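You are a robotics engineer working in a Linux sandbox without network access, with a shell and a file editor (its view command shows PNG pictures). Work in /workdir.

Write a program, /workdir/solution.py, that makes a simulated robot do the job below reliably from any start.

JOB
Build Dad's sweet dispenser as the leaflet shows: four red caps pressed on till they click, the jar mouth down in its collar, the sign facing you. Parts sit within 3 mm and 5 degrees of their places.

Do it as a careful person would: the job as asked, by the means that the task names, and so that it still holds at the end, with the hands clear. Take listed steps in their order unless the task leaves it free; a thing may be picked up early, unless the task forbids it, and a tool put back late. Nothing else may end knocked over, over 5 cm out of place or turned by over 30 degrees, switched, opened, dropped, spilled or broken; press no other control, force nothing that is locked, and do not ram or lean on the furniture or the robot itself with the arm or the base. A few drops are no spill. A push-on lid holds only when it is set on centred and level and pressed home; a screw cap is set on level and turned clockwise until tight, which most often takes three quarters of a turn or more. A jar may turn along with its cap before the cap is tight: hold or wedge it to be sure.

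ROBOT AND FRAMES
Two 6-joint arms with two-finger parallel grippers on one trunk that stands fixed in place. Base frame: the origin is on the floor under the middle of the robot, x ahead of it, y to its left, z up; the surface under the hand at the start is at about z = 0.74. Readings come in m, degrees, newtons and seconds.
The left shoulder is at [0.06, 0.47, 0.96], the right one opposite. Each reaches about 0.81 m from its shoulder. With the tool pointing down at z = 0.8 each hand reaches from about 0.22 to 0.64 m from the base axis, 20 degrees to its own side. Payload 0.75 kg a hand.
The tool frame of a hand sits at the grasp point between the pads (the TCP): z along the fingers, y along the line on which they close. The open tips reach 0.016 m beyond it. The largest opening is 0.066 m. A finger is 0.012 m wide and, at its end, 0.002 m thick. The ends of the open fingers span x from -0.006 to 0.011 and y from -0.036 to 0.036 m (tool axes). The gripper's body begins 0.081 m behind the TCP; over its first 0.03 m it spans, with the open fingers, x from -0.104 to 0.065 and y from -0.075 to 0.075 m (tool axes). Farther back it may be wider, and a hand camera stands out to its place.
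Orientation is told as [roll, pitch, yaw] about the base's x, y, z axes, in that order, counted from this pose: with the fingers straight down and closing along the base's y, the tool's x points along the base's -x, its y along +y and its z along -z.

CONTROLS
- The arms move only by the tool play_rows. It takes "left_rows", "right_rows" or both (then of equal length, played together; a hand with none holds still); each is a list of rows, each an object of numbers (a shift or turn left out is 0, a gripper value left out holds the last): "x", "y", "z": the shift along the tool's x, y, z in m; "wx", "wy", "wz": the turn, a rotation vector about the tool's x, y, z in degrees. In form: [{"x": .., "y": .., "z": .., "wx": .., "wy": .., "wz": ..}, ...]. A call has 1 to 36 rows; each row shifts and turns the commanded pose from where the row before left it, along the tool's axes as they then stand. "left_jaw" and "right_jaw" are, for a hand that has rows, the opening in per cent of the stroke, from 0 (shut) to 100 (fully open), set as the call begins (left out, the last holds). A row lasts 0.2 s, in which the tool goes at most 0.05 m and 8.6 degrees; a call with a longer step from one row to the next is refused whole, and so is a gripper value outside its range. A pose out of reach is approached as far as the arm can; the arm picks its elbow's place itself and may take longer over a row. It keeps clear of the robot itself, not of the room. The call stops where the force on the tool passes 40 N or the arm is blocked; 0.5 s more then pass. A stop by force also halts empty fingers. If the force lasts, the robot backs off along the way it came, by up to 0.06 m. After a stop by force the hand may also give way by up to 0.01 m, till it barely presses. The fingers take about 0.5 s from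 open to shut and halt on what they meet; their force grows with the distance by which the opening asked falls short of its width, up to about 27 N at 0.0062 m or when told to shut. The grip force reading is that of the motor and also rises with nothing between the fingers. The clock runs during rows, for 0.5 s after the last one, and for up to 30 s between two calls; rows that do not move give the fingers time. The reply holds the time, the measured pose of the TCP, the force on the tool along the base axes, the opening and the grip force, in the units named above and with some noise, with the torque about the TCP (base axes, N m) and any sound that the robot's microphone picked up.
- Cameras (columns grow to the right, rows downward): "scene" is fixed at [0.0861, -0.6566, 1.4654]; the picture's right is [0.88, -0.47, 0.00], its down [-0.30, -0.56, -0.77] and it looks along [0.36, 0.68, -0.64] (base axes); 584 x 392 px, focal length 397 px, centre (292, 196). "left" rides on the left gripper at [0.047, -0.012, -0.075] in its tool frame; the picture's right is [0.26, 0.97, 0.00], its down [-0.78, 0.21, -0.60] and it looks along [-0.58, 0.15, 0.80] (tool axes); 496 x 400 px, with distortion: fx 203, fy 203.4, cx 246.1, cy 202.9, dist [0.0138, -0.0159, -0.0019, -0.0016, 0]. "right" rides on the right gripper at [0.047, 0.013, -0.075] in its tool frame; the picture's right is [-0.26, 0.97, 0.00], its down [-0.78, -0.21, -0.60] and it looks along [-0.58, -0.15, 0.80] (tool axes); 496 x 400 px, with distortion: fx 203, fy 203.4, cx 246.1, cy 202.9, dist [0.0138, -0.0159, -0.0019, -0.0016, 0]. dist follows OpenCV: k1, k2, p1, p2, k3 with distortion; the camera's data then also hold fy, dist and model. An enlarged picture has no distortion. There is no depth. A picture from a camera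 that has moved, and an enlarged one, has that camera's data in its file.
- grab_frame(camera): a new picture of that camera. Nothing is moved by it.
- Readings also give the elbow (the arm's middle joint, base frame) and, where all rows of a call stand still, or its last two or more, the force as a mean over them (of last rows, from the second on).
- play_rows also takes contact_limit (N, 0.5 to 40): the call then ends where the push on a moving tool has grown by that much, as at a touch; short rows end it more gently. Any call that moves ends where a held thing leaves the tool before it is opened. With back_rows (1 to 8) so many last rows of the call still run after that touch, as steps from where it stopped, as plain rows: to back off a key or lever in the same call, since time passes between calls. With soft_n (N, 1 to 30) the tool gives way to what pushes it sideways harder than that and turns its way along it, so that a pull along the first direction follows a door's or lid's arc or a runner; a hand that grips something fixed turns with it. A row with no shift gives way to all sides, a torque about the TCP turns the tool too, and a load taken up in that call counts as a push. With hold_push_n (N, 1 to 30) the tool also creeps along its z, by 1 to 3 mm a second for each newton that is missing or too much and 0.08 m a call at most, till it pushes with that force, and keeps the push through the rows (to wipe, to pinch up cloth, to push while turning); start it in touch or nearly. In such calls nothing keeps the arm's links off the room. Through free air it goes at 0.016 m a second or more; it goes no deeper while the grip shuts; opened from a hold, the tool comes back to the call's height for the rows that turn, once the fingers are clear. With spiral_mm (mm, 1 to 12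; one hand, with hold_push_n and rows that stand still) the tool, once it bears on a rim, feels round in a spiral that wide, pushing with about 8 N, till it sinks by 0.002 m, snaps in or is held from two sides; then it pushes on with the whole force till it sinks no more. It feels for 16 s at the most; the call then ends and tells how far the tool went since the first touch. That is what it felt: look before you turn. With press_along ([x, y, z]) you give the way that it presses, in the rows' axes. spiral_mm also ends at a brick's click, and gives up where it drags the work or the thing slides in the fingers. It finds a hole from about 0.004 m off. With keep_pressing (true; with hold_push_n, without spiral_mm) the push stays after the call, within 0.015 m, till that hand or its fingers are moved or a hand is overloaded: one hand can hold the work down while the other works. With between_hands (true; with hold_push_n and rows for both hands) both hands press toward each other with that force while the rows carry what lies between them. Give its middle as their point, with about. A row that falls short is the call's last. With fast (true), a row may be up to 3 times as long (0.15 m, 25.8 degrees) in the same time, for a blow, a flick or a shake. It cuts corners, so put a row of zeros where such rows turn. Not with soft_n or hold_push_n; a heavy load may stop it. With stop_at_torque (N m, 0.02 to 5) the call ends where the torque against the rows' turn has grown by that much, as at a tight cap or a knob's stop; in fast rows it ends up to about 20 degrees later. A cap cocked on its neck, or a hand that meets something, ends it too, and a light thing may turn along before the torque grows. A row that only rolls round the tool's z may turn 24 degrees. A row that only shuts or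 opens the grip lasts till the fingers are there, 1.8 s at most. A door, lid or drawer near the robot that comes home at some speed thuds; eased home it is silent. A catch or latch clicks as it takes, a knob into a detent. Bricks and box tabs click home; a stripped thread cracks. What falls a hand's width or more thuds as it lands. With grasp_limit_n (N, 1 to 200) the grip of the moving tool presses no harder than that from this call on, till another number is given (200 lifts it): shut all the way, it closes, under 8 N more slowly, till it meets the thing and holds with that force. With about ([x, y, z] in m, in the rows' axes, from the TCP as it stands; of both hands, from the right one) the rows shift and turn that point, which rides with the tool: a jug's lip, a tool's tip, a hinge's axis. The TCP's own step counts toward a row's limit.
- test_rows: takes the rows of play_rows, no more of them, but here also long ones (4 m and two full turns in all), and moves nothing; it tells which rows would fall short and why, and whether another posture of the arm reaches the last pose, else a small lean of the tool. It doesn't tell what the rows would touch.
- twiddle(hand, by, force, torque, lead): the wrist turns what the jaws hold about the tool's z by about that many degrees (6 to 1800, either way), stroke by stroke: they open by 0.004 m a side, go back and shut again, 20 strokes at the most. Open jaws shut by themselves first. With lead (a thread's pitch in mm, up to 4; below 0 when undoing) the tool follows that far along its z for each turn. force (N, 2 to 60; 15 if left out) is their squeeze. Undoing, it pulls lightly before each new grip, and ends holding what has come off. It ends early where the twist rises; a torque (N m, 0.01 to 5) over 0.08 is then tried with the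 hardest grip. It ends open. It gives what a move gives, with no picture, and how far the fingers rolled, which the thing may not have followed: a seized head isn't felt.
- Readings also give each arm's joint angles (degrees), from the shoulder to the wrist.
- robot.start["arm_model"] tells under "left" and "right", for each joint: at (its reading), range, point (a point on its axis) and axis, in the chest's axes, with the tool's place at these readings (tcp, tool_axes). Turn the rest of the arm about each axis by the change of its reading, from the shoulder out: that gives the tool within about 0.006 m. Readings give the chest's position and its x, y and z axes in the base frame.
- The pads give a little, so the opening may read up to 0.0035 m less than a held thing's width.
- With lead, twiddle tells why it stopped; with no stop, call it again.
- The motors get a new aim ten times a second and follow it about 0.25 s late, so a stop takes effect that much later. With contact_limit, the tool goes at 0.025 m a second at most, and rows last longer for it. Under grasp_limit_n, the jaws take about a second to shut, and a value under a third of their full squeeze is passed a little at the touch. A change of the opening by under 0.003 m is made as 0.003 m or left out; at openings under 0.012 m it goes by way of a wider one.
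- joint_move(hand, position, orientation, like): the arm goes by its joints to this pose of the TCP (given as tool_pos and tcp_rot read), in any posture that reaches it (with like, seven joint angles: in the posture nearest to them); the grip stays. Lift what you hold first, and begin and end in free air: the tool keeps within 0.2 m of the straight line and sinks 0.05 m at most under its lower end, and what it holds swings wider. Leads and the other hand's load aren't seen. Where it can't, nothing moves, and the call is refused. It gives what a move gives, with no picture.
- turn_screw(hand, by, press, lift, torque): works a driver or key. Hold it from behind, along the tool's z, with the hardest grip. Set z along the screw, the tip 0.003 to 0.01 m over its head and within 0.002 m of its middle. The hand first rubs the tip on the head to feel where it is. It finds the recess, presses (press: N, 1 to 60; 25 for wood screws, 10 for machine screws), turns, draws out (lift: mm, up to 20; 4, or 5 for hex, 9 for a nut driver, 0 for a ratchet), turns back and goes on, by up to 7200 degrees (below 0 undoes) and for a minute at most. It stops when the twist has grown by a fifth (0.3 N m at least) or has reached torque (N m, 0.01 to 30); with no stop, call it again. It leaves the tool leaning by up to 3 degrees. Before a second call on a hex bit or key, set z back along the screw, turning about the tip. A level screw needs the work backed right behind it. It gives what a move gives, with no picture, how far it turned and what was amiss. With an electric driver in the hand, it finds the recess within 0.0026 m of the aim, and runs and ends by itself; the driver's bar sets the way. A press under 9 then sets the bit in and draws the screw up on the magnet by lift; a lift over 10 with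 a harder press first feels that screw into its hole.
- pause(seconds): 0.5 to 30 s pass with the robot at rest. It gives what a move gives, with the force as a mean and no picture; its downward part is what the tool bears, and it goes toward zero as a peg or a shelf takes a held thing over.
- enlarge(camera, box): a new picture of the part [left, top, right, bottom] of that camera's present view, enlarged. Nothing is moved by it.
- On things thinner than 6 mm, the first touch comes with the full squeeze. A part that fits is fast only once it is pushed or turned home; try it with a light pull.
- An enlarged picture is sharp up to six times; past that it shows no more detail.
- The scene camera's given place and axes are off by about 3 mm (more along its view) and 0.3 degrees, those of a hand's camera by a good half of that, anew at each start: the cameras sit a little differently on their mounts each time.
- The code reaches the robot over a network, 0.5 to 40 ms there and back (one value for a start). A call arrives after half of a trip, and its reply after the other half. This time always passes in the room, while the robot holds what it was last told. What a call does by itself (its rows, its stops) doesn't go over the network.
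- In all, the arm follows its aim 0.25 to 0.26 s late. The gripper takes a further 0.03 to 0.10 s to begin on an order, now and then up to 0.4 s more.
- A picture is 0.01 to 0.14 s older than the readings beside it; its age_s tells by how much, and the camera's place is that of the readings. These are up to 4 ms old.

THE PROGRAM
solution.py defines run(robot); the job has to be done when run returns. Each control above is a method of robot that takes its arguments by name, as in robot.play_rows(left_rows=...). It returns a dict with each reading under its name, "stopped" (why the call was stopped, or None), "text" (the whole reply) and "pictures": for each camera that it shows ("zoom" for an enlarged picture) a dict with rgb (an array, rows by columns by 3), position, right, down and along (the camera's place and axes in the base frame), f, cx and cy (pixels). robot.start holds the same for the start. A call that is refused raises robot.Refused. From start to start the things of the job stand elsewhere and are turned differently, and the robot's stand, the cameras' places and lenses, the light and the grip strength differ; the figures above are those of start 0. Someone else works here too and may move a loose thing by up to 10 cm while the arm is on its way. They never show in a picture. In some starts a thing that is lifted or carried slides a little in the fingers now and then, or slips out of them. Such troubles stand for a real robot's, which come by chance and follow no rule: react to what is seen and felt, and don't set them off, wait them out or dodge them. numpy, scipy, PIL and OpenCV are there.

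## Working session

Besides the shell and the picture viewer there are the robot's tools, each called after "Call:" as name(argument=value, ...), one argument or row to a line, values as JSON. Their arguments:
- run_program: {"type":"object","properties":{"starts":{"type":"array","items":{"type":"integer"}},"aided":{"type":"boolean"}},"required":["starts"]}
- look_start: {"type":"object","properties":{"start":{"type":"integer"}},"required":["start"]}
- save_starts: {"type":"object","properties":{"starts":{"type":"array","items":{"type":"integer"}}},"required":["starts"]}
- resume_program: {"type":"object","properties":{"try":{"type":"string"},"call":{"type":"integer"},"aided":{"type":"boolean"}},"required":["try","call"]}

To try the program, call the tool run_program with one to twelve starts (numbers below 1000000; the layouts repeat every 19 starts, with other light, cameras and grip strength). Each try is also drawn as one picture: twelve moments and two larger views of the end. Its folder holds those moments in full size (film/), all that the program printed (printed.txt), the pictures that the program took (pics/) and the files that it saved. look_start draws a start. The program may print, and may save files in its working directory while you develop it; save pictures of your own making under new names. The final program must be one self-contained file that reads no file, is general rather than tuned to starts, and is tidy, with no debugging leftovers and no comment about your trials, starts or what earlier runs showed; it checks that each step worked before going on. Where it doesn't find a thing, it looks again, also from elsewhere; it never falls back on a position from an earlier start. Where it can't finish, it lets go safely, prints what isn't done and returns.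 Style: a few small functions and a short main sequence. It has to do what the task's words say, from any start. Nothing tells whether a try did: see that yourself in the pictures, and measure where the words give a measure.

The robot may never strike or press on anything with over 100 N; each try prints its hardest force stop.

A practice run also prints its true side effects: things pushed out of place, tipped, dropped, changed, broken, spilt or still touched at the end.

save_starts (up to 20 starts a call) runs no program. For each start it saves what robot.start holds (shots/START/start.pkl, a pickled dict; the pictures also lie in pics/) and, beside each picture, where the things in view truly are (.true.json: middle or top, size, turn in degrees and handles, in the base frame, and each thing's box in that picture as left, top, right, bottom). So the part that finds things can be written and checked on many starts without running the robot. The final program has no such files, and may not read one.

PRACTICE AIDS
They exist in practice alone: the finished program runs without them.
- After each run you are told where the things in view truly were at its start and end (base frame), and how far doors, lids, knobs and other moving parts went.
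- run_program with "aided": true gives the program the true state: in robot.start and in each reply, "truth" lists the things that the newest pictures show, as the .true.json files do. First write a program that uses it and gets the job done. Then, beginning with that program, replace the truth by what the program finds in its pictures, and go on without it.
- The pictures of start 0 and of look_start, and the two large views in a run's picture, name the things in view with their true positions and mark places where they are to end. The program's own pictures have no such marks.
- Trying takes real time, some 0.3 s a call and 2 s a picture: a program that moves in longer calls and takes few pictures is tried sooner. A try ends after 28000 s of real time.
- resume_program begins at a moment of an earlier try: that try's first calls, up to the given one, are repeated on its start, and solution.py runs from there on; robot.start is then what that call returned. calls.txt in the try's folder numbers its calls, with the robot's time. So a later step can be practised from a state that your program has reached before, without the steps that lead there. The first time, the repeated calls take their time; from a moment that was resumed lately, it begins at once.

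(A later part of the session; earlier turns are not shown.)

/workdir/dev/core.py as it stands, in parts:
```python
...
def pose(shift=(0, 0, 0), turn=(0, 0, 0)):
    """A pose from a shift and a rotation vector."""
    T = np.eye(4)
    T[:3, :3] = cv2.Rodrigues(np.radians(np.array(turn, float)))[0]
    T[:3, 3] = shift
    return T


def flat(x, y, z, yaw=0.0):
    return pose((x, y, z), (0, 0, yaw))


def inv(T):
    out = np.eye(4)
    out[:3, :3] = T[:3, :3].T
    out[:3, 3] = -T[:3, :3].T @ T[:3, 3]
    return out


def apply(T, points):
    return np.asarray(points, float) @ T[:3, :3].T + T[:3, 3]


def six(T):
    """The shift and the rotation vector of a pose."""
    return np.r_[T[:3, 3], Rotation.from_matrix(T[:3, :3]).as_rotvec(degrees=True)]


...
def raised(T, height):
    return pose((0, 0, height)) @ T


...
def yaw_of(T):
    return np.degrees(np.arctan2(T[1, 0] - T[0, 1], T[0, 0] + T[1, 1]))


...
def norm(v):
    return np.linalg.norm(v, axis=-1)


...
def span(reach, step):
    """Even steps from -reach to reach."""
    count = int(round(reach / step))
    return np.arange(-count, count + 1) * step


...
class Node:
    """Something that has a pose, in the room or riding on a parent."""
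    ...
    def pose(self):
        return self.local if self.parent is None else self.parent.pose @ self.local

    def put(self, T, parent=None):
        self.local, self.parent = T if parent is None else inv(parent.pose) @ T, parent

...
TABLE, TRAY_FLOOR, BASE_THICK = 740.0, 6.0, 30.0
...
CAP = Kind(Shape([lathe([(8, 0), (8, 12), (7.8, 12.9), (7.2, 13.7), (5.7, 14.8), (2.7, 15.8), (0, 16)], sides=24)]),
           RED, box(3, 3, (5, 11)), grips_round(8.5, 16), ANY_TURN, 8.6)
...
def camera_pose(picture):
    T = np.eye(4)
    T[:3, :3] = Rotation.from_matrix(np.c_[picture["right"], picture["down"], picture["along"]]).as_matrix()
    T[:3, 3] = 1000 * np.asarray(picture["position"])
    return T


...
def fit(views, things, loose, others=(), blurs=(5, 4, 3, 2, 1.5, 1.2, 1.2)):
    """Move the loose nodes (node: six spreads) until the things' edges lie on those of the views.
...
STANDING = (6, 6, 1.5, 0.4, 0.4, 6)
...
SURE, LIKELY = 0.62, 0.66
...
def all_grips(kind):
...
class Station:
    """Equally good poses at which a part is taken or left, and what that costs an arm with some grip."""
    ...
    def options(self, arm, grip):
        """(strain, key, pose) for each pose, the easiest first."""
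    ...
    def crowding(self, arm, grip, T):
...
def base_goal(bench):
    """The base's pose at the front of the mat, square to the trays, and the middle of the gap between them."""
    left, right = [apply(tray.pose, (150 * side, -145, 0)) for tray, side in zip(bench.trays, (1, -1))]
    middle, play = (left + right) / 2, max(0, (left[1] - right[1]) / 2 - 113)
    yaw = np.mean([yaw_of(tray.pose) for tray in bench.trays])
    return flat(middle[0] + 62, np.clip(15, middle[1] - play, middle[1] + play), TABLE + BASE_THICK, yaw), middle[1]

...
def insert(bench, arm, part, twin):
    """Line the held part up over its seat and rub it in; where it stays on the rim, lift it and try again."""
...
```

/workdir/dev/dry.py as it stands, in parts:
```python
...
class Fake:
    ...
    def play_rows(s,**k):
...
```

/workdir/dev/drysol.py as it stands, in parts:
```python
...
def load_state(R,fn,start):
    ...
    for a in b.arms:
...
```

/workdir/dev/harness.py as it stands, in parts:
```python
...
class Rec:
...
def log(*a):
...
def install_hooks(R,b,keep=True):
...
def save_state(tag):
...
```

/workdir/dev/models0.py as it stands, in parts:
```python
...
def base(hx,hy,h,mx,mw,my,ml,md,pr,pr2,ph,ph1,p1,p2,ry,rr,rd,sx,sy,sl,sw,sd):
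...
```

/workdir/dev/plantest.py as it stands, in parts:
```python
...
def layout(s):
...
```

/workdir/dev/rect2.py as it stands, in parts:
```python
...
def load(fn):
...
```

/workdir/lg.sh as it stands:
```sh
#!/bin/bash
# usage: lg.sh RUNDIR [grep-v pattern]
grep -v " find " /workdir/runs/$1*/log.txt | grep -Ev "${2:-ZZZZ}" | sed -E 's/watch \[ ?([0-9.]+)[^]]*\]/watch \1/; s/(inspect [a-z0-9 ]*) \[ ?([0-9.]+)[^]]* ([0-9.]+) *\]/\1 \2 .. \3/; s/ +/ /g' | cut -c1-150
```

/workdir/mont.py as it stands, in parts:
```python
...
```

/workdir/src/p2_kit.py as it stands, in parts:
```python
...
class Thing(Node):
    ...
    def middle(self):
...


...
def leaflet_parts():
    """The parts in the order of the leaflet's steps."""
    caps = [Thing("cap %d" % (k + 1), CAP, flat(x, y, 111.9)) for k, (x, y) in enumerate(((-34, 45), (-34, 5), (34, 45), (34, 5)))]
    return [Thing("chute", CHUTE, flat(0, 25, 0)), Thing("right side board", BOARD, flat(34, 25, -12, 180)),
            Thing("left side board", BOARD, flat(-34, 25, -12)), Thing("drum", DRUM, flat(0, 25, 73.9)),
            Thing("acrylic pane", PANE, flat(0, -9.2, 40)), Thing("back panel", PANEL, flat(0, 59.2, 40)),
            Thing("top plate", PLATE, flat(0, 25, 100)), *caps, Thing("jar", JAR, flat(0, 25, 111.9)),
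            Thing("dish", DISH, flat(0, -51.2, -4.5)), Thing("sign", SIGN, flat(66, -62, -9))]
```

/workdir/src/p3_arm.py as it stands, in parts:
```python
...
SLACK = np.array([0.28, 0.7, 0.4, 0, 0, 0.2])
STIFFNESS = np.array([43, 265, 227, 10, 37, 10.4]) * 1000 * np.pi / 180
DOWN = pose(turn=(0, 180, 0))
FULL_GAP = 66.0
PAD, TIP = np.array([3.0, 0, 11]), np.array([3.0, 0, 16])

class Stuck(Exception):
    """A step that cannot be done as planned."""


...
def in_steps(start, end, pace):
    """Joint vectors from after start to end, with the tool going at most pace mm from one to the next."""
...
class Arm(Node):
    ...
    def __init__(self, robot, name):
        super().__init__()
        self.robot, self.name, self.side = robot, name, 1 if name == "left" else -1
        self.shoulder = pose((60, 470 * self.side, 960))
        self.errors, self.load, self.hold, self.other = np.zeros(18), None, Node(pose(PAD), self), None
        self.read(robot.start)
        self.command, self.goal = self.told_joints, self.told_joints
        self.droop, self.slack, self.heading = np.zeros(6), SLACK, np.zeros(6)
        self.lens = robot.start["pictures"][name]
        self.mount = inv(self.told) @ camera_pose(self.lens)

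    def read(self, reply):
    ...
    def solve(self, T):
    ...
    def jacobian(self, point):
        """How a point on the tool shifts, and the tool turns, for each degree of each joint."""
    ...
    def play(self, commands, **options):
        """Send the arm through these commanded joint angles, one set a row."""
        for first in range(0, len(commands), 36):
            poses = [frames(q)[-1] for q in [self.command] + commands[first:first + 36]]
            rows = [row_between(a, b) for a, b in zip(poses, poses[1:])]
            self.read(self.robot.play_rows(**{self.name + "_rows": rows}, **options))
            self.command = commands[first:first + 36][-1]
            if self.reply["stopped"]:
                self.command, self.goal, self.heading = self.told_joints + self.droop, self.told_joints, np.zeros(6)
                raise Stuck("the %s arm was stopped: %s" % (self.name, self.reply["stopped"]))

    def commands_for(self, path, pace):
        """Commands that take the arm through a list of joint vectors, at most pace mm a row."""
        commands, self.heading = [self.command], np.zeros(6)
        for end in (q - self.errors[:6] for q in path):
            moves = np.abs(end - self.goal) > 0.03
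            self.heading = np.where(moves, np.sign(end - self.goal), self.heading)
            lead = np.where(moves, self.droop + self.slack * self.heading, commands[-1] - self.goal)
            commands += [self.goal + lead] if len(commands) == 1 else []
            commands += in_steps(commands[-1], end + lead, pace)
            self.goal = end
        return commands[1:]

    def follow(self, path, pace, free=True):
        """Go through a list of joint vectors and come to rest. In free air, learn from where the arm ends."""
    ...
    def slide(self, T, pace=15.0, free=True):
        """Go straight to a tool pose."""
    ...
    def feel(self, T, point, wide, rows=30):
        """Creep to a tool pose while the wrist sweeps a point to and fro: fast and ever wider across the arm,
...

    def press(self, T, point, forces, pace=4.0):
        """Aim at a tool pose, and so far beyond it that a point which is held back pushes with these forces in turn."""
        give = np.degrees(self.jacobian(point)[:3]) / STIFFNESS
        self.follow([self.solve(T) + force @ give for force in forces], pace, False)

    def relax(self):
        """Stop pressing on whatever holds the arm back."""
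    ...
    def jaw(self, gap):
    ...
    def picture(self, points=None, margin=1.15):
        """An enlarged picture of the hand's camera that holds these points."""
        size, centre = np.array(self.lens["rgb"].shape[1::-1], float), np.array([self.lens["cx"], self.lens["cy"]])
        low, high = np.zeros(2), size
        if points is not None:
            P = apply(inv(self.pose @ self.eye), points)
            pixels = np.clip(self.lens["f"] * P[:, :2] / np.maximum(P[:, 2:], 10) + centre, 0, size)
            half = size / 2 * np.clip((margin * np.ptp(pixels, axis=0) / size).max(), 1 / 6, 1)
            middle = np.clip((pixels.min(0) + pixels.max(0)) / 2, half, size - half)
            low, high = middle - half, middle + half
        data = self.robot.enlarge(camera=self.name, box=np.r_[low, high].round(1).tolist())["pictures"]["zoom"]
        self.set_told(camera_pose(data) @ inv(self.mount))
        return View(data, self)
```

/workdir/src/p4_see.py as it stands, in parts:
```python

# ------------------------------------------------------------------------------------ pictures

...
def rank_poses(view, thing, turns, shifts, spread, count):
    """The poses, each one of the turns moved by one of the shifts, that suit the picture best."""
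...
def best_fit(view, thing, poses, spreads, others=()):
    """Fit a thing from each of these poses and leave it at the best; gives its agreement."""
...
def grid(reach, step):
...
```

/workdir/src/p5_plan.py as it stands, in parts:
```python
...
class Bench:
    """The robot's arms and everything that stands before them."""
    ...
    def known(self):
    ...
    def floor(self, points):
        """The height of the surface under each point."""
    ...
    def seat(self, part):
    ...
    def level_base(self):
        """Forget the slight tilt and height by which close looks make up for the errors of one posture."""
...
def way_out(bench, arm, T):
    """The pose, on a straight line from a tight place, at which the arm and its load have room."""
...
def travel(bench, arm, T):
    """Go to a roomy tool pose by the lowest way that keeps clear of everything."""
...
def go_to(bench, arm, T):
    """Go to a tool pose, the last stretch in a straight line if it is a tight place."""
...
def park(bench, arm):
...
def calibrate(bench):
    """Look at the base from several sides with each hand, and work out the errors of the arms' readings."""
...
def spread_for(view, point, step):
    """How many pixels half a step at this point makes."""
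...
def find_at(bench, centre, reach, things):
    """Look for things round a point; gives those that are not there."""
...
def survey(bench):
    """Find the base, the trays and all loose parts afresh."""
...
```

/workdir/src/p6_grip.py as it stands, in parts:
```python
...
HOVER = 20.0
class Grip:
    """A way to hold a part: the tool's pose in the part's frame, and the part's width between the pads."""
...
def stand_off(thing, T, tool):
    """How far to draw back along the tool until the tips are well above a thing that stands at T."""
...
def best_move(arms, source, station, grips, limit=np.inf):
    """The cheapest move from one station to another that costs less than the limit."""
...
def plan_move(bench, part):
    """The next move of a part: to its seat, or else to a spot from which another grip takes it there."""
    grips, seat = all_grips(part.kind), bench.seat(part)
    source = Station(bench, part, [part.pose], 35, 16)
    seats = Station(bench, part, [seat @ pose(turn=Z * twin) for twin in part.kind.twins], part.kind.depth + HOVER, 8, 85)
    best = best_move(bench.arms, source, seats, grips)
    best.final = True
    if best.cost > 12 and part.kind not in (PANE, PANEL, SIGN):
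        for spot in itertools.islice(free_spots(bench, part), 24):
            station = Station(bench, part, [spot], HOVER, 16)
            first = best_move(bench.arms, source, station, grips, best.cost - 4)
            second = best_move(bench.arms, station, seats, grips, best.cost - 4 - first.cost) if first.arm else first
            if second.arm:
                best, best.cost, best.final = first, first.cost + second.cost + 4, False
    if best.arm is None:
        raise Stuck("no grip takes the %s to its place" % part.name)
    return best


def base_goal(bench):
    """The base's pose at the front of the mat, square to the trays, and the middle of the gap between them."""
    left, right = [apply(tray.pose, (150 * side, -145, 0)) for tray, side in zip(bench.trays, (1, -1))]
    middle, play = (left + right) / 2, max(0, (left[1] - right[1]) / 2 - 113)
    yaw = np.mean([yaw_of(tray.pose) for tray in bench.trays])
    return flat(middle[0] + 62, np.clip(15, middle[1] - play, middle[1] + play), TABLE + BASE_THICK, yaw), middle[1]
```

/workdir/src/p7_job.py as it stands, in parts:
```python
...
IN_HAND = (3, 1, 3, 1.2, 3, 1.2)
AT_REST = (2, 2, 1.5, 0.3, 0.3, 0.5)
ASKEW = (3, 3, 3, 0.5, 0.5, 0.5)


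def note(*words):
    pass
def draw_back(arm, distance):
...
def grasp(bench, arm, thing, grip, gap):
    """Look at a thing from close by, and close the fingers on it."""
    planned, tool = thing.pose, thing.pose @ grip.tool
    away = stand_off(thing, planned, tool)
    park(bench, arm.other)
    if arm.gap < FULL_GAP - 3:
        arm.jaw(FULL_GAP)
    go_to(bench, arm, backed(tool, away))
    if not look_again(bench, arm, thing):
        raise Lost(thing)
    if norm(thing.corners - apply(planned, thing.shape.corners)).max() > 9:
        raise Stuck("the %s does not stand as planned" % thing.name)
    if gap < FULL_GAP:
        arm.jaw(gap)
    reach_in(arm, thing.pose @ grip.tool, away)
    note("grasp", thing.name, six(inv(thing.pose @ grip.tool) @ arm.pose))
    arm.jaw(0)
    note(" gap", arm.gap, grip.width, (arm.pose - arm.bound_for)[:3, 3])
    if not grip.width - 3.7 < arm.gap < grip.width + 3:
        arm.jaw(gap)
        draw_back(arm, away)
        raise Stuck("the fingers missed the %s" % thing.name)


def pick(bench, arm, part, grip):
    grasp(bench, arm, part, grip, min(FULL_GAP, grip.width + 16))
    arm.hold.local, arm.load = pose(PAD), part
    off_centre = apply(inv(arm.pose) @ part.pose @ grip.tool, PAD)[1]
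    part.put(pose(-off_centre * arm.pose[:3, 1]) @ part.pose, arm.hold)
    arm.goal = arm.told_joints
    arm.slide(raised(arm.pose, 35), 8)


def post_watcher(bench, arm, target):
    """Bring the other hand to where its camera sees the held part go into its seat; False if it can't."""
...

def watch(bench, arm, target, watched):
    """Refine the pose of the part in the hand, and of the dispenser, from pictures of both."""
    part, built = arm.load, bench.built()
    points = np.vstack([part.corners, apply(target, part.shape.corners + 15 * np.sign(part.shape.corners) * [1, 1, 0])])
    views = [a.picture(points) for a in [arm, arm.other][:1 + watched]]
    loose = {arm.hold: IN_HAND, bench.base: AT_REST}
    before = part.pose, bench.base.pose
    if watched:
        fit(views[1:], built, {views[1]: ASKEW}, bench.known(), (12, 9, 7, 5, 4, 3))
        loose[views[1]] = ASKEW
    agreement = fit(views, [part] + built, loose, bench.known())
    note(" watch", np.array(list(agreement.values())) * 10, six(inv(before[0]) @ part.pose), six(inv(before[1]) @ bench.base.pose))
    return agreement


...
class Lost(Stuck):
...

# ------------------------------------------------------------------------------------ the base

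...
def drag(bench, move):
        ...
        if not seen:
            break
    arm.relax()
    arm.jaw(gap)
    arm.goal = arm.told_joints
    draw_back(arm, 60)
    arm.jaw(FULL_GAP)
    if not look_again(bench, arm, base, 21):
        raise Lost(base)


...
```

View /tmp/m.png

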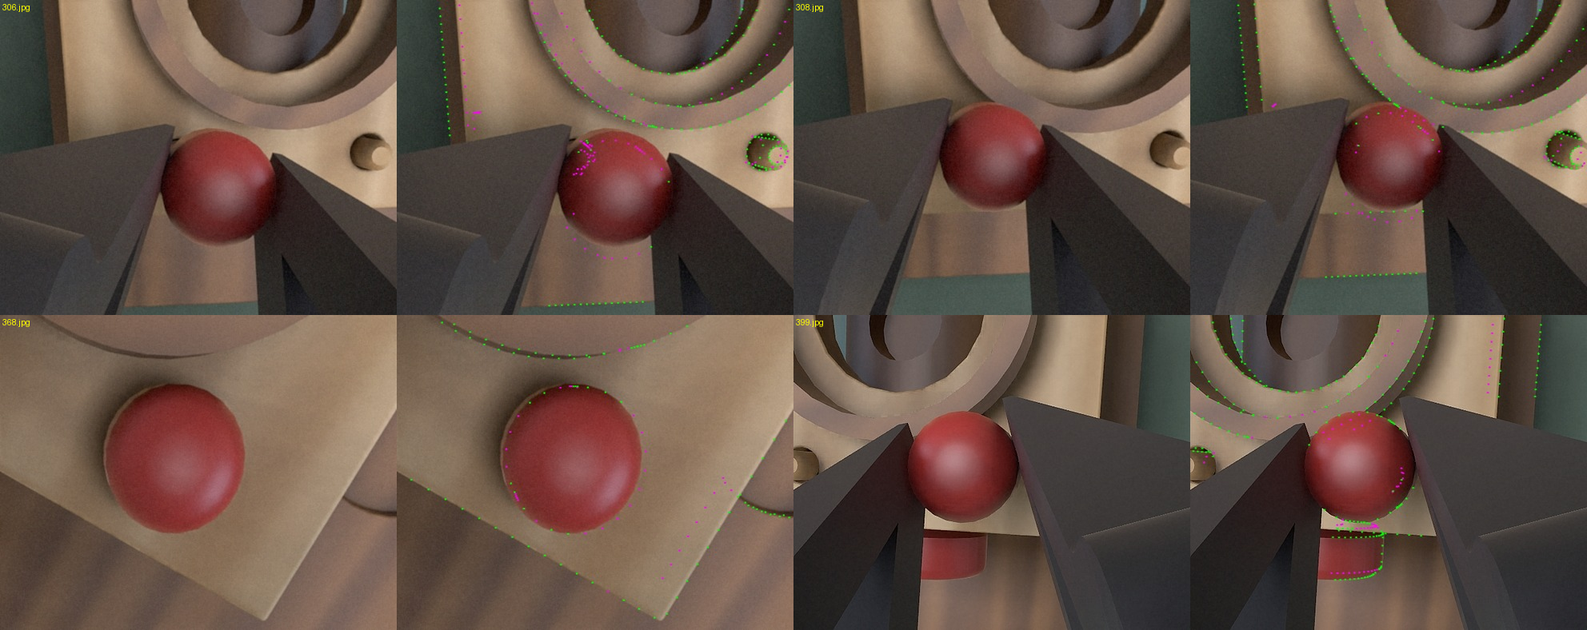

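```bash
cd /workdir && python3 - <<'E'
import json,sys
sys.path.insert(0,'dev')
from plantest import *
for s in range(19):
    T={}
    for c in('scene','left','right'):
        for t in json.load(open(f'shots/{s}/pics/000_{c}.true.json'))['things']: T[t['name']]=t
    if s==0: print(list(T)); print({k:v for k,v in T.items() if 'leaf' in k or 'mat' in k or 'table' in k})
    b=layout(s); g,m=base_goal(b); mid=np.mean([t.pose[:2,3] for t in b.trays],0)
    lf=[v for k,v in T.items() if 'leaf' in k]
    print(s,'trays',mid.round(),'sep %.0f'%(b.trays[0].pose[1,3]-b.trays[1].pose[1,3]),'goal',g[:2,3].round(),'base',None if b.base.local is None else b.base.pose[:2,3].round(),'leaf',(np.array(lf[0]['centre'][:2])*1000-mid).round() if lf else None)
E
python3 mont.py 3 0.9 shots/{10,0,7}/pics/000_scene.png
```

```text
['oak dispenser base', 'sweet chute', 'grooved side board', 'dosing drum', 'dispenser panel', 'acrylic pane', 'collared top plate', 'upturned glass jar', 'sweet dish', 'chalkboard sign', 'dowel cap', 'woodwork tray']
{}
0 trays [469.  21.] sep 578 goal [388.  15.] base [556.  34.] leaf None
1 trays [475.  20.] sep 580 goal [392.  15.] base [553.   0.] leaf None
2 trays [425. -28.] sep 592 goal [346.   5.] base [479. -19.] leaf None
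3 trays [475. -80.] sep 580 goal [392. -53.] base [537. -95.] leaf None
4 trays [375. -29.] sep 578 goal [293.  -3.] base [437. -26.] leaf None
5 trays [ 475. -130.] sep 580 goal [ 392. -103.] base [ 511. -135.] leaf None
6 trays [425.  70.] sep 580 goal [342.  43.] base [484.  76.] leaf None
7 trays [375. -80.] sep 580 goal [292. -53.] base [426. -79.] leaf None
8 trays [425.  70.] sep 580 goal [342.  43.] base [470.  83.] leaf None
9 trays [425. -80.] sep 580 goal [342. -53.] base [462. -76.] leaf None
10 trays [525. -30.] sep 581 goal [445.  -7.] base [604. -49.] leaf None
11 trays [425. -29.] sep 582 goal [343.  -4.] base [458. -21.] leaf None
12 trays [419.  13.] sep 580 goal [336.  15.] base [514.  15.] leaf None
13 trays [476.  22.] sep 585 goal [392.  15.] base [519.  18.] leaf None
14 trays [376. -30.] sep 580 goal [294.  -6.] base [414.  -8.] leaf None
15 trays [473.  18.] sep 585 goal [396.  15.] base [516.  11.] leaf None
16 trays [425.  20.] sep 580 goal [342.  15.] base [492.  11.] leaf None
17 trays [471. -79.] sep 580 goal [388. -49.] base [557. -95.] leaf None
18 trays [475. -30.] sep 580 goal [392.  -3.] base [544. -26.] leaf None
```

View /tmp/m.png

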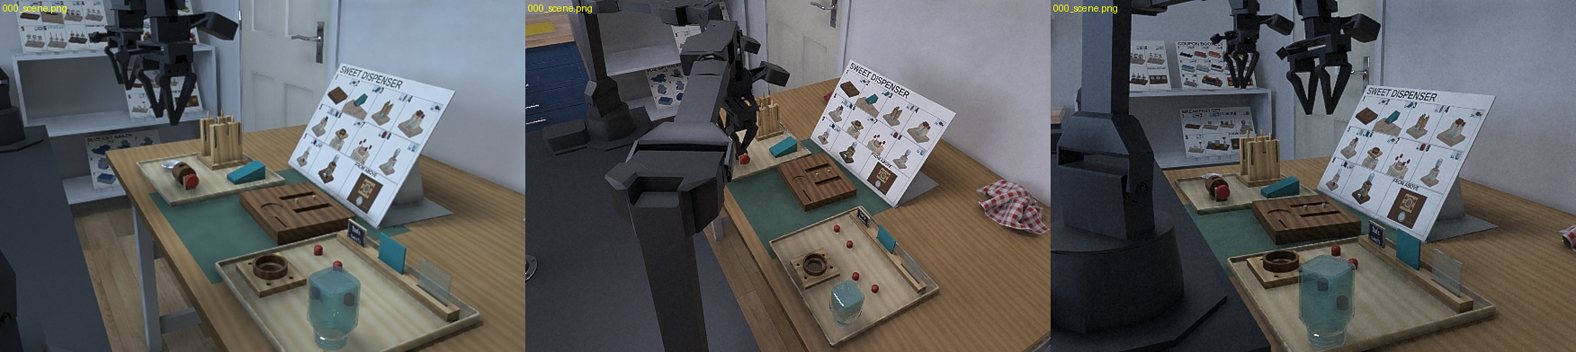

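```bash
cd /workdir && python3 - <<'E'
import json,sys
sys.path.insert(0,'dev')
from plantest import *
b=layout(10); b.base.put(base_goal(b)[0])
for p in b.parts[:6]:
    if p.name in('drum','back panel'):
        grips=all_grips(p.kind); seat=b.seat(p)
        src=Station(b,p,[p.pose],35,16); st=Station(b,p,[seat@pose(turn=Z*t) for t in p.kind.twins],p.kind.depth+HOVER,8,85)
        print(p.name,six(p.pose))
        for arm in b.arms:
            for g in grips:
                a=src.options(arm,g)[0]; c=st.options(arm,g)[0]
                if c[0]<np.inf or (a[0]<np.inf and p.name=='drum'): print(' ',arm.name,apply(g.tool,PAD).round(),g.tool[:3,2].round(2),'src %.1f %.1f'%(a[0],src.crowding(arm,g,a[2]) if a[0]<np.inf else -1),'seat %.1f %.1f'%(c[0],st.crowding(arm,g,c[2]) if c[0]<np.inf else -1)) if a[0]<np.inf and c[0]<np.inf else 0
    p.put(b.seat(p),b.base)
# table edge and leaflet from the scene picture
st=pickle.load(open('shots/10/start.pkl','rb')); P=st['pictures']['scene']; C=camera_pose(P)
def ray(u,v,z):
    d=C[:3,:3]@np.array([(u-P['cx'])/P['f'],(v-P['cy'])/P['f'],1]); return (C[:3,3]+d*(z-C[2,3])/d[2]).round()
for n,(u,v) in dict(edge1=(118,166),edge2=(225,388),leafL=(321,183),leafR=(422,253),mat=(165,195),mat2=(232,312)).items(): print(n,ray(u,v,740))
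E
```

```text
drum [450.74 214.5  773.     0.     0.   -88.  ]
  left [4. 0. 0.] [ 0.77  0.   -0.64] src 2.8 0.5 seat 3.8 inf
  left [4. 0. 0.] [ 0.64  0.   -0.77] src 1.8 0.0 seat 4.5 inf
  left [4. 0. 0.] [ 0.5   0.   -0.87] src 1.0 0.0 seat 7.4 inf
  left [4. 0. 0.] [ 0.5   0.   -0.87] src 1.0 0.0 seat 6.6 inf
  left [4. 0. 0.] [ 0.64  0.   -0.77] src 1.8 0.0 seat 4.1 inf
  left [4. 0. 0.] [ 0.77  0.   -0.64] src 2.8 inf seat 3.6 inf
  left [-4.  0.  0.] [ 0.77  0.   -0.64] src 2.8 0.5 seat 3.6 inf
  left [-4.  0.  0.] [ 0.64  0.   -0.77] src 1.8 0.0 seat 4.0 inf
  left [-4.  0.  0.] [ 0.5   0.   -0.87] src 1.0 0.0 seat 6.4 inf
  left [-4.  0.  0.] [ 0.34  0.   -0.94] src 0.4 0.0 seat 12.3 inf
  left [-4.  0.  0.] [ 0.5   0.   -0.87] src 1.0 0.0 seat 5.7 inf
  left [-4.  0.  0.] [ 0.64  0.   -0.77] src 1.8 0.0 seat 3.7 inf
  left [-4.  0.  0.] [ 0.77  0.   -0.64] src 2.8 inf seat 3.4 inf
  left [12.  0.  0.] [ 0.77  0.   -0.64] src 2.8 0.5 seat 4.1 inf
  left [12.  0.  0.] [ 0.64  0.   -0.77] src 1.8 0.0 seat 5.1 inf
  left [12.  0.  0.] [ 0.5   0.   -0.87] src 1.0 0.0 seat 8.7 inf
  left [12.  0.  0.] [ 0.5   0.   -0.87] src 1.0 0.0 seat 7.7 inf
  left [12.  0.  0.] [ 0.64  0.   -0.77] src 1.8 0.0 seat 4.7 inf
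  left [12.  0.  0.] [ 0.77  0.   -0.64] src 2.8 inf seat 3.9 inf
back panel [ 630. -320.  750.    0.    0.  -90.]
  right [ 0.  0. 50.] [-0.64  0.   -0.77] src 2.5 0.0 seat 7.7 inf
  right [ 0.  0. 50.] [-0.77  0.   -0.64] src 3.6 0.0 seat 5.8 inf
  right [ 0.  0. 50.] [-0.77  0.   -0.64] src 3.6 0.0 seat 6.1 inf
  right [ 0.  0. 50.] [-0.64  0.   -0.77] src 2.5 0.0 seat 8.5 inf
  right [-11.   0.  50.] [-0.64  0.   -0.77] src 2.5 0.0 seat 9.1 inf
  right [-11.   0.  50.] [-0.77  0.   -0.64] src 3.5 0.1 seat 6.5 inf
  right [-11.   0.  50.] [-0.77  0.   -0.64] src 3.5 0.0 seat 6.9 inf
  right [-11.   0.  50.] [-0.64  0.   -0.77] src 2.5 0.0 seat 10.0 inf
  right [11.  0. 50.] [-0.5   0.   -0.87] src 1.9 0.0 seat 11.5 inf
  right [11.  0. 50.] [-0.64  0.   -0.77] src 2.5 0.0 seat 6.7 inf
  right [11.  0. 50.] [-0.77  0.   -0.64] src 3.7 0.0 seat 5.2 inf
  right [11.  0. 50.] [-0.77  0.   -0.64] src 3.6 0.0 seat 5.5 inf
  right [11.  0. 50.] [-0.64  0.   -0.77] src 2.5 0.0 seat 7.3 inf
  right [11.  0. 50.] [-0.5   0.   -0.87] src 1.9 0.0 seat 13.5 inf
edge1 [321. 607. 740.]
edge2 [ 293. -344.  740.]
leafL [747. 248. 740.]
leafR [ 729. -163.  740.]
mat [383. 332. 740.]
mat2 [ 356. -194.  740.]
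```

```bash
cd /workdir && ./lg.sh 027 | grep -E "inspect|watch|plan|rub" | cut -c1-120 | head -70; ls runs/027_start1/v/*.jpg | tr '\n' ' ' | sed 's#runs/027_start1/v/##g'; cat dev/lv.py
```

```text
#119 plan right side board left False 9.7 [ 0. 3. 83. 127.3 -127.3 0. ]
#132 watch 9.1 [ 0. -0.4 0.1 -0.2 0.5 -0.3] [ 0.8 0.1 -0.3 0. -0.2 0. ]
#138 plan right side board left True 5.7 [ 0. 9.4 78.5 104.1 -104.1 37.9]
#150 watch 9.3 [ 2. -1.5 0.8 0. -1.1 -0.2] [-0.9 -0.4 0.9 0.1 0.1 -0. ]
#152 watch 9.2 [ 0.5 0.4 -0. 0.2 -0.2 -0. ] [-0.3 0. -0.1 0.1 -0.2 0. ]
#155 rub 7.0 [ 1.8 -1.7 7.4 0.2 0.3 0.3]
#156 rub -4.0 [ 1.1 -2.2 0.3 -0.2 0.3 0.2]
#161 inspect right side board 9.7 .. 6.6 [ 0.2 -1.4 -1.4 -0.3 0.4 -3.1]
#161 plan left side board left True 1.5 [ 0. -6.6 81.3 -116.4 -116.4 -20.5]
#171 watch 9.1 [-1.5 1.3 1.2 -0.2 0.6 0.1] [ 0.6 -0.4 1.1 0.1 0.2 -0.1]
#173 watch 9.1 [ 0. -0. 0.1 -0. 0. -0. ] [ 0.4 0.1 -0.3 -0.2 0.5 -0.1]
#176 rub 7.0 [-1.4 1.9 7.5 -0.3 -0.5 0.6]
#177 rub -4.0 [-1.6 1.5 -1. -0.2 -0.3 0.4]
#182 inspect left side board 8.6 .. 9.5 [-0.2 -0.2 -0.4 -0.4 -0.2 0.1]
#182 plan drum left True 5.0 [ 5.4 0. 9.3 177.3 0. 31.3]
#194 watch 8.3 [ 0.1 0.5 0.7 0.3 0.2 -0.5] [-0.3 -0.9 0.7 0.2 0.3 0.5]
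#196 watch 8.2 [-0. 0.1 0.2 0.1 -0. -0. ] [ 0. 0.5 0.4 -0.1 0.1 -0.2]
#199 rub 44.0 [-0.3 -0.4 42.5 -0.3 -0.1 -0.2]
#200 rub 22.5 [-0.4 0.5 23. -0.2 -0.4 -0.2]
#201 rub 3.0 [-0.3 0.5 3.2 -0.2 -0.4 -0.1]
#202 rub -4.0 [ 0.4 1. -0. -0. -0.4 -0.1]
#207 inspect drum 9.3 .. 8.4 [ 0.5 1.3 -0.9 0.1 -0.5 -0.7]
#207 plan acrylic pane right True 4.4 [ -8.1 0. 61.5 173.9 0. -46.6]
#218 watch 9.1 [ 0.2 0.8 1.6 0.1 -0.3 -0.1] [-0.1 -0.6 -1.5 -0.1 -0.7 0.1]
#220 watch 9.1 [-0.1 -0. 0.4 0.1 0. 0. ] [ 0.1 0.2 0.5 -0.1 -0.2 -0.2]
#223 rub 55.0 [ 1.3 -1.8 53.4 -0.1 -0.4 0.3]
#224 rub 33.4 [-0.1 -1.2 33.2 -0. -0.1 0.1]
#225 rub 13.2 [ 0. -1.1 13.6 -0. -0.2 0.3]
#226 rub -4.0 [-1. -0.3 0.4 0.3 0.1 0.3]
#231 inspect acrylic pane 8.7 .. 9.5 [-1.2 -1.4 0.1 -1.6 1.5 0.5]
#231 plan back panel right True 12.3 [ -8.1 0. 61.5 173.9 0. -46.6]
#241 watch 9.5 [-0.5 0.8 -0.7 -0.4 -0.8 0. ] [-0.4 -0.3 -0.2 -0.1 -0.1 -0.2]
#243 watch 8.5 [ 0. 0. -0.6 -0.2 -0.7 -0. ] [-0.5 -1.1 0.4 0.3 0.1 0.2]
#246 rub 55.0 [ 0.3 -1.2 52.4 -0.1 -0.5 0.2]
#247 rub 32.4 [-2.2 -0.5 31.9 0.3 0.1 0.1]
#248 rub 11.9 [-2.1 -0. 11.8 0.2 -0.1 0.1]
#249 rub -4.0 [-1.9 -0. -1.4 0.2 0.2 0.1]
#254 inspect back panel 9.1 .. 9.4 [-2.1 2.4 -3.6 -0.3 0.2 0.5]
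#254 plan top plate right True 6.4 [ 7.8 -2.1 28. -19.6 -148.9 -5.3]
#263 watch 9.9 [-1.1 -0.5 0.5 -0.2 0.2 -0.1] [ 0.4 -0.4 0.7 0. -0. 0.2]
#265 watch 9.9 [ 0. 0. 0. -0. -0. 0.] [-1. -0.5 0.9 -0.3 0. 0.1]
#268 rub 15.5 [-0. -1.5 15.9 0. -0.2 0.3]
#269 rub -4.0 [-0.5 -0.9 -0.2 0.3 -0. 0.3]
#274 inspect top plate 9.6 .. 9.9 [ 1.2 1.9 -1.4 -1. -0.1 -0.1]
121.jpg 132.jpg 141.jpg 150.jpg 152.jpg 161.jpg 163.jpg 171.jpg 173.jpg 182.jpg 185.jpg 194.jpg 196.jpg 207.jpg 210.jpg 218.jpg 220.jpg 231.jpg 233.jpg 241.jpg 243.jpg 254.jpg 256.jpg 263.jpg 265.jpg 274.jpg import pickle,sys,glob; sys.path.insert(0,'/workdir/dev')
from harness import *
from truthy import true_things
from rect2 import rectify
from rect import paste
def lv(fn):
    o=pickle.load(open(fn,'rb')); v=View.__new__(View); Node.__init__(v,o['pose']); v.rgb,v.f,v.centre=o['rgb'],o['f'],o['centre']; v.size=np.array(v.rgb.shape[1::-1])
    v.fingers=[(FINGERS[s],T) for s,T in zip((-1,1),o['fingers'])]; v.tone=cv2.GaussianBlur(np.sqrt(v.rgb.astype('f4'))*16,(0,0),.8)
    v.other_arm=list(zip([FINGERS[-1],FINGERS[1],PALM,LOWER_ARM],o.get('other',[])))
    v.logs=np.log(cv2.GaussianBlur(v.rgb.astype(np.float32),(0,0),1.5)+6)
    v.tag,v.hand,v.truth,v.tool,v.gap,v.prior,v.post,v.load=[o[k] for k in('tag','arm','truth','tool','gap','prior','post','load')]; return v
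```

```bash
cd /workdir && rm -rf src_bak_029 && cp -r src src_bak_029 && python3 - <<'E'
import re
def sub(fn,a,b,n=1):
    s=open(fn).read(); assert s.count(a)>=1,(fn,a); open(fn,'w').write(s.replace(a,b) if n==0 else s.replace(a,b,n))
f='src/p3_arm.py'
sub(f,"STIFFNESS = np.array([43, 265, 227, 10, 37, 10.4])","STIFFNESS = np.array([43, 265, 227, 28, 40, 20])")
sub(f,'''    """A step that cannot be done as planned."""
''','''    """A step that cannot be done as planned; it may name a thing that has to be looked for."""

    def __init__(self, why, thing=None):
        super().__init__(why)
        self.thing = thing
''')
sub(f,'''        self.errors, self.load, self.hold, self.other = np.zeros(18), None, Node(pose(PAD), self), None
''','''        self.errors, self.other, self.clicked = np.zeros(18), None, False
        self.load, self.grip, self.hold = None, None, Node(pose(PAD), self)
''')
sub(f,'''            self.read(self.robot.play_rows(**{self.name + "_rows": rows}, **options))
            self.command = commands[first:first + 36][-1]
''','''            try:
                self.read(self.robot.play_rows(**{self.name + "_rows": rows}, **options))
            except self.robot.Refused as refusal:
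                self.goal = self.told_joints
                raise Stuck("a move of the %s arm was refused: %s" % (self.name, refusal))
            self.command = commands[first:first + 36][-1]
            self.clicked |= "snap" in self.reply["text"] or "click" in self.reply["text"]
''')
sub(f,'''            commands += [self.goal + lead] if len(commands) == 1 else []
''','''            commands += in_steps(self.command, self.goal + lead, 40) if len(commands) == 1 else []
''')
sub(f,'''    def press(self, T, point, forces, pace=4.0):
        """Aim at a tool pose, and so far beyond it that a point which is held back pushes with these forces in turn."""
        give = np.degrees(self.jacobian(point)[:3]) / STIFFNESS
        self.follow([self.solve(T) + force @ give for force in forces], pace, False)
''','''    def press(self, T, point, force):
        """Aim at a tool pose, and so far beyond it that a point which is held back pushes with this force."""
        self.follow([self.solve(T) + force @ np.degrees(self.jacobian(point)[:3]) / STIFFNESS], 4, False)
''')
sub(f,'''            half = size / 2 * np.clip((margin * np.ptp(pixels, axis=0) / size).max(), 1 / 6, 1)
''','''            least = max(1 / 6, self.lens["f"] / (FINEST * max(P[:, 2].min(), 10)))
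            half = size / 2 * min(max((margin * np.ptp(pixels, axis=0) / size).max(), least), 1)
''')
sub(f,"FULL_GAP = 66.0\n","FULL_GAP, FINEST = 66.0, 5.0\n")
sub(f,'''"""An enlarged picture of the hand's camera that holds these points."""''','''"""An enlarged picture of the hand's camera that holds these points, with at most FINEST pixels a mm."""''')
f='src/p6_grip.py'
sub(f,"    return flat(middle[0] + 62, np.clip(15, middle[1] - play, middle[1] + play), TABLE + BASE_THICK, yaw), middle[1]",
"    x, y = np.clip((385, 15), middle[:2] + (24, -play), middle[:2] + (62, play))\n    return flat(x, y, TABLE + BASE_THICK, yaw), middle[1]")
sub(f,'''    grips, seat = all_grips(part.kind), bench.seat(part)
''','''    holders, seat = [arm for arm in bench.arms if arm.load is part], bench.seat(part)
    grips = all_grips(part.kind)
    arms, firsts = holders or bench.arms, [Grip(inv(arm.carried), arm.grip.width, 0) for arm in holders] or grips
''')
sub(f,"best = best_move(bench.arms, source, seats, grips)","best = best_move(arms, source, seats, firsts)")
sub(f,"first = best_move(bench.arms, source, station, grips, best.cost - 4)","first = best_move(arms, source, station, firsts, best.cost - 4)")
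s=open('src/p7_job.py').read()
base_part=s[s.index("# ------------------------------------------------------------------------------------ the base"):]
head=s[:s.index("def watch(")]
head=head.replace("        raise Lost(thing)\n",'''        raise Stuck("the %s is not where it was" % thing.name, thing)\n''')
head=head.replace("    arm.hold.local, arm.load = pose(PAD), part\n","    arm.hold.local, arm.load, arm.grip, arm.clicked = pose(PAD), part, grip, False\n")
mid='''def find_in_hand(bench, arm, view):
    """Fit the held part; where it has slid or turned between the pads, search for it there."""
    part, before = arm.load, arm.hold.local
    results = [(fit([view], [part], {arm.hold: IN_HAND}, bench.known())[part], arm.hold.local)]
    if results[0][0] < 0.75:
        turns = [arm.pose @ before @ pose(turn=Y * turn) @ part.local for turn in span(24, 3)]
        shifts = grid(13, 1.3)[:, [0, 2, 1]] @ arm.pose[:3, :3].T
        for T in rank_poses(view, part, turns, shifts, spread_for(view, part.middle, 1.3), 4):
            arm.hold.put(T @ inv(part.local), arm)
            results.append((fit([view], [part], {arm.hold: IN_HAND}, bench.known())[part] - 0.08, arm.hold.local))
    agreement, arm.hold.local = max(results, key=lambda r: r[0])
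    note(" in hand", np.array([r[0] for r in results]) * 10, six(inv(before) @ arm.hold.local))
    if agreement < 0.4:
        arm.hold.local = before
        raise Stuck("the %s is not seen in the hand" % part.name)


def watch(bench, arm, target, watched=False):
    """Refine the pose of the held part, and of the dispenser, from pictures of both; whether the dispenser is seen."""
    part, built = arm.load, bench.built()
    points = np.vstack([part.corners, apply(target, part.shape.corners + 15 * np.sign(part.shape.corners) * [1, 1, 0])])
    views = [a.picture(points) for a in [arm, arm.other][:1 + watched]]
    find_in_hand(bench, arm, views[0])
    loose, before = {arm.hold: IN_HAND, bench.base: AT_REST}, bench.base.pose
    if watched:
        fit(views[1:], built, {views[1]: ASKEW}, bench.known(), WIDE)
        loose[views[1]] = ASKEW
    agreement = fit(views, [part] + built, loose, bench.known())
    if max(agreement[t] for t in built) < 0.75:
        bench.base.put(before)
        agreement = fit(views, built, {bench.base: STANDING}, bench.known(), WIDE)
    note(" watch", np.array(list(agreement.values())) * 10, six(inv(before) @ bench.base.pose))
    if max(agreement[t] for t in built) < SURE:
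        bench.base.put(before)
        return False
    return True


def offset(arm, target):
    """Where the held part is, seen from its target."""
    return six(inv(target) @ arm.load.pose)


def lower(arm, target, height, free=True):
    """Bring the held part to a height over its target; gives the height that it gets to."""
    arm.slide(raised(target, height) @ inv(arm.carried), 8, free)
    note("  lower %.1f" % height, offset(arm, target))
    return offset(arm, target)[2]


def rub_down(arm, target, height, wide, rows=30):
    """As lower, but feeling for the way."""
    arm.feel(raised(target, height) @ inv(arm.carried), arm.load.pose[:3, 3], wide, rows)
    note("  rub %.1f" % height, offset(arm, target))
    return offset(arm, target)[2]


def push_home(arm, target):
    """Lower a part that has entered its seat to the bottom; whether it gets there."""
    height = offset(arm, target)[2]
    for beyond, wide in ((4, 2), (7, 5), (11, 8)):
        while True:
            before, height = height, rub_down(arm, target, max(height - 16, 0) - beyond, wide, 12)
            if height < 2.2 or before - height < 2:
                break
        if height < 2.2:
            return True
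    return False


def press_cap(arm, target):
    """Push the held cap straight down, harder and harder; whether it clicks."""
    aim = start = arm.pose
    for force in range(4, 36, 3):
        if not arm.clicked:
            arm.press(aim, arm.load.pose[:3, 3], -force * Z)
            aim = pose(0.5 * (start - arm.pose)[:3, 3] * [1, 1, 0]) @ aim
            note("  press", force, offset(arm, target), arm.reply[arm.name + "_contact_force"])
    arm.relax()
    return arm.clicked


def insert(bench, arm, seat):
    """Line the held part up over its seat and rub it in; where it stays on the rim, lift it and try again."""
    part, rim, watched = arm.load, arm.load.kind.depth, False

    def look():
        if not watch(bench, arm, bench.base.pose @ seat, watched):
            raise Stuck("the base is not where it was", bench.base)
        return bench.base.pose @ seat

    travel(bench, arm, way_out(bench, arm, raised(bench.base.pose @ seat, rim + HOVER) @ inv(arm.carried)))
    target = look()
    for attempt in range(6):
        lower(arm, target, rim + 11, attempt == 0)
        if attempt == 2:
            watched = post_watcher(bench, arm, target)
        target = look()
        for height in (rim + 7, rim + 4):
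            lower(arm, target, height)
        entered = rub_down(arm, target, rim - 5, 5.5 + attempt / 2) < rim - 2
        if arm.clicked or entered and (press_cap if part.kind is CAP else push_home)(arm, target):
            return
    raise Stuck("the %s does not go in" % part.name)


def set_down(bench, arm, target):
    """Put the held part down on a free spot and let go."""
    part = arm.load
    go_to(bench, arm, raised(target, HOVER) @ inv(arm.carried))
    watch(bench, arm, target)
    for height in (10, 4, -3):
        lower(arm, target, height, height > 0)
    release(arm, 16, flat(*part.pose[:2, 3], target[2, 3], yaw_of(part.pose)))


def release(arm, slack, T, parent=None):
    """Let go of the part, which rests at T, and draw back."""
    part = arm.load
    arm.relax()
    arm.jaw(arm.gap + slack)
    part.put(T, parent)
    arm.load, arm.clicked, arm.goal = None, False, arm.told_joints
    draw_back(arm, stand_off(part, T, arm.pose))
    arm.jaw(FULL_GAP)


def inspect(bench, arm, part):
    """Look whether a part that was let go of sits right down in its seat; if not, it counts as loose again."""
    seat, view = part.local, arm.picture(apply(part.pose, part.shape.corners * [1.3, 1.3, 1]), 1.3)
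    fit([view], [t for t in bench.built() if t is not part], {bench.base: AT_REST}, bench.known())
    seated = best_fit(view, part, [part.pose], SETTLED, bench.known())
    note("inspect", part.name, seated * 10, six(inv(seat) @ part.local))
    off = six(inv(seat) @ part.local)
    if seated < 0.8 or norm(off[:3]) > 3.5:
        heights = np.arange(0, part.kind.depth + 6, 3.0)
        best = best_fit(view, part, [raised(bench.base.pose @ seat, h) for h in heights], (3, 3, 3, 4, 4, 4), bench.known())
        off = six(inv(seat) @ part.local)
        note("inspect again", best * 10, off)
        if best > max(seated, SURE) and (norm(off[:3]) > 4.5 or norm(off[3:5]) > 6):
            part.put(part.pose)
            raise Stuck("the %s does not sit right" % part.name)
    part.local = seat
    if seated < 0.45:
        part.put(part.pose)
        raise Stuck("the %s is not in its place" % part.name, part)


def install(bench, part):
    """Take a part to its seat, by way of another spot if it needs another grip there."""
    for _ in range(4):
        bench.level_base()
        move = plan_move(bench, part)
        arm, seat = move.arm, inv(bench.base.pose) @ move.target
        note("plan", part.name, move.arm.name, move.final, "%.1f" % move.cost, six(move.grip.tool))
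        if arm.load is None:
            pick(bench, arm, part, move.grip)
        if not move.final:
            set_down(bench, arm, move.target)
            continue
        insert(bench, arm, seat)
        release(arm, 8, bench.base.pose @ seat, bench.base)
        return part.kind is CAP or inspect(bench, arm, part)
    raise Stuck("no grip takes the %s to its place" % part.name)


'''
head=head.replace("ASKEW = (3, 3, 3, 0.5, 0.5, 0.5)\n","ASKEW = (3, 3, 3, 0.5, 0.5, 0.5)\nSETTLED = (1.5, 1.5, 2, 2, 2, 2)\nWIDE = (18, 13, 10, 7, 5, 3, 2, 1.5, 1.2)\n")
base_part=base_part.replace("        raise Lost(base)\n",'''        raise Stuck("the base is not where it was", base)\n''')
open('src/p7_job.py','w').write(head+mid+base_part)
open('src/p8_main.py','w').write('''

# ------------------------------------------------------------------------------------ the job


def free_hands(bench):
    """After a mishap, take both hands up and away; gives the parts that have fallen from them."""
    fallen = []
    for arm in sorted(bench.arms, key=lambda a: a.pose[2, 3]):
        part = arm.load
        if part and arm.clicked:
            release(arm, 8, bench.seat(part), bench.base)
        elif part and arm.gap < arm.grip.width - 3.7:
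            part.put(flat(*part.pose[:2, 3], bench.floor(part.pose[None, :3, 3])[0], yaw_of(part.pose)))
            arm.load = None
            fallen.append(part)
        arm.relax()
        if arm.load is None and arm.gap < FULL_GAP - 3:
            arm.jaw(arm.gap + 10)
        arm.slide(way_out(bench, arm, arm.pose), 8)
        park(bench, arm)
        if arm.load is None:
            arm.jaw(FULL_GAP)
    return fallen


def persist(bench, step, *parts):
    """Do a step; after a mishap, look where things are now and try again."""
    trouble = None
    for attempt in range(6):
        try:
            if trouble:
                lost = free_hands(bench) + [t for t in [trouble.thing] if t]
                if attempt > 2 or any(find_at(bench, t.middle, 130, [t]) for t in lost):
                    survey(bench)
            return None if parts and parts[0].parent is bench.base else step(bench, *parts)
        except Stuck as stuck:
            note("STUCK", stuck)
            trouble = stuck
    raise trouble


def run(robot):
    bench = Bench(robot)
    try:
        calibrate(bench)
        survey(bench)
        persist(bench, bring_base)
        for part in bench.parts:
            persist(bench, install, part)
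    except Stuck as trouble:
        print("Stopped:", trouble)
    free_hands(bench)
''')
E
cat > dev/full.py <<'E'
import sys; sys.path.insert(0,'/workdir/dev')
from harness import *
RESUME=None
def run(robot):
    R=Rec(robot)
    try:
        if RESUME: b=load_state(R,*RESUME); install_hooks(R,b)
        else:
            b=Bench(R); install_hooks(R,b)
            log(calibrate(b)); survey(b); save_state('survey')
        if len(b.built())==1: persist(b,bring_base); save_state('base')
        for p in b.parts:
            if p.parent is None: persist(b,install,p); save_state(p.name.replace(' ','_'))
            elif p.parent is b.base: p.local=min([p.seat@pose(turn=Z*t) for t in p.kind.twins],key=lambda T:np.abs(T-p.local).sum())
        free_hands(b); log('DONE')
    except Exception: log(traceback.format_exc()); print(traceback.format_exc()[-120:])
    CUR['flush']()
E
diff <(grep -v RESUME= solution.py) <(grep -v RESUME= dev/full.py) | head -30; python3 build.py; sed 's#^RESUME=None#RESUME=("/workdir/runs/027_start1/state_top_plate.pkl",1)#' dev/full.py > solution.py; python3 dev/drysol.py; python3 dev/plantest.py 10 1
```

```text
3,13d2
< def retry(b,f,*a):
<     for k in range(3):
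<         try: return f(b,*a)
<         except Lost as e:
<             log('LOST',e)
<             if any(x.load for x in b.arms): raise
<             survey(b)
<         except Stuck as e:
<             log('STUCK',e)
<             if any(x.load for x in b.arms): raise
<     raise Stuck('gave up')
17c6
<         if RESUME: b=load_state(R,*RESUME); install_hooks(R,b); [setattr(p,"local",p.seat) for p in b.parts if p.parent is b.base]
---
>         if RESUME: b=load_state(R,*RESUME); install_hooks(R,b)
19c8
<             b=Bench(R); install_hooks(R,b); [setattr(p,"local",p.seat) for p in b.parts if p.parent is b.base]
---
>             b=Bench(R); install_hooks(R,b)
21c10
<         retry(b,bring_base); save_state('base')
---
>         if len(b.built())==1: persist(b,bring_base); save_state('base')
23,24c12,15
<             if p.parent is None: retry(b,install,p); save_state(p.name.replace(' ','_'))
<     except Exception: log(traceback.format_exc()); print(traceback.format_exc()[-300:])
---
>             if p.parent is None: persist(b,install,p); save_state(p.name.replace(' ','_'))
>             elif p.parent is b.base: p.local=min([p.seat@pose(turn=Z*t) for t in p.kind.twins],key=lambda T:np.abs(T-p.local).sum())
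1612 lines
    lost = free_hands(bench) + [t for t in [trouble.thing] if t]
           ~~~~~~~~~~^^^^^^^
  File "/workdir/dev/core.py", line 1580, in free_hands
    park(bench, arm)
    ~~~~^^^^^^^^^^^^
  File "/workdir/dev/core.py", line 873, in park
    travel(bench, arm, T)
    ~~~~~~^^^^^^^^^^^^^^^
  File "/workdir/dev/core.py", line 859, in travel
    raise Stuck("no clear way for the %s arm" % arm.name)
core.Stuck: no clear way for the left arm

line 859, in travel
    raise Stuck("no clear way for the %s arm" % arm.name)
core.Stuck: no clear way for the left arm

10 [407.  -7.] che:L+30/5/e60 rid*:L-10/6/e71 rid:R-20/2/e71 led:L-30/3/e73 drm:L-20/8/e56 ace:R+30/5/e77 bal:R+30/11/e57 toe:R-30/7/e80 ca1:R+20/14/e45 ca2*:R-20/11/e59 ca2:L-20/3/e76 ca3:R-30/7/e63 ca4:R-20/3/e78 jar:R-40/5/e73 dih:L-30/3/e83 sin:R-30/5/e109 24s
1 [385.  15.] che:L-20/3/e67 rid*:L+0/7/e69 rid:R-30/3/e75 led:L+20/1/e76 drm:L-20/4/e69 ace:R+30/4/e76 bal:R+30/10/e58 toe:R-30/6/e76 ca1*:R-20/12/e61 ca1:L-20/5/e66 ca2*:R+0/9/e98 ca2:L+20/4/e85 ca3:R-30/7/e66 ca4:R-20/3/e78 jar:R-40/5/e74 dih:L-30/3/e93 sin:R-20/1/e100 28s
```

```bash
cd /workdir && grep -v "^ \|Trace" /tmp/dry/log.txt | cut -c1-120 | sed -n '1,200p' | grep -E "plan|STUCK|state|press 34" | head -20
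```

```text
#274 plan cap 1 right False 13.1 [  -0.3    1.    19.9 -137.6  105.6   12. ]
#294 plan cap 1 left True 5.8 [  -1.7   -6.4   17.8 -131.9 -101.2  -23.3]
#322   press 34 [  1.7  -6.1 -55.5  -7.3  -2.8  -0.4] [-0.6, -0.3, -0.4]
#339   press 34 [  1.6  -5.9 -53.3  -7.2  -2.7  -0.4] [-0.6, -0.3, -0.4]
#358   press 34 [  1.5  -5.9 -51.8  -7.1  -2.6  -0.4] [-0.6, -0.3, -0.4]
#376   press 34 [  1.4  -5.8 -50.5  -7.1  -2.5  -0.5] [-0.6, -0.3, -0.4]
#394   press 34 [  1.3  -5.7 -49.9  -7.   -2.4  -0.5] [-0.6, -0.3, -0.4]
#412   press 34 [  1.3  -5.8 -50.   -7.   -2.4  -0.5] [-0.6, -0.3, -0.4]
#413 STUCK the cap 1 does not go in
#415 STUCK no clear way for the left arm
#417 STUCK no clear way for the left arm
#419 STUCK no clear way for the left arm
#421 STUCK no clear way for the left arm
#423 STUCK no clear way for the left arm
```

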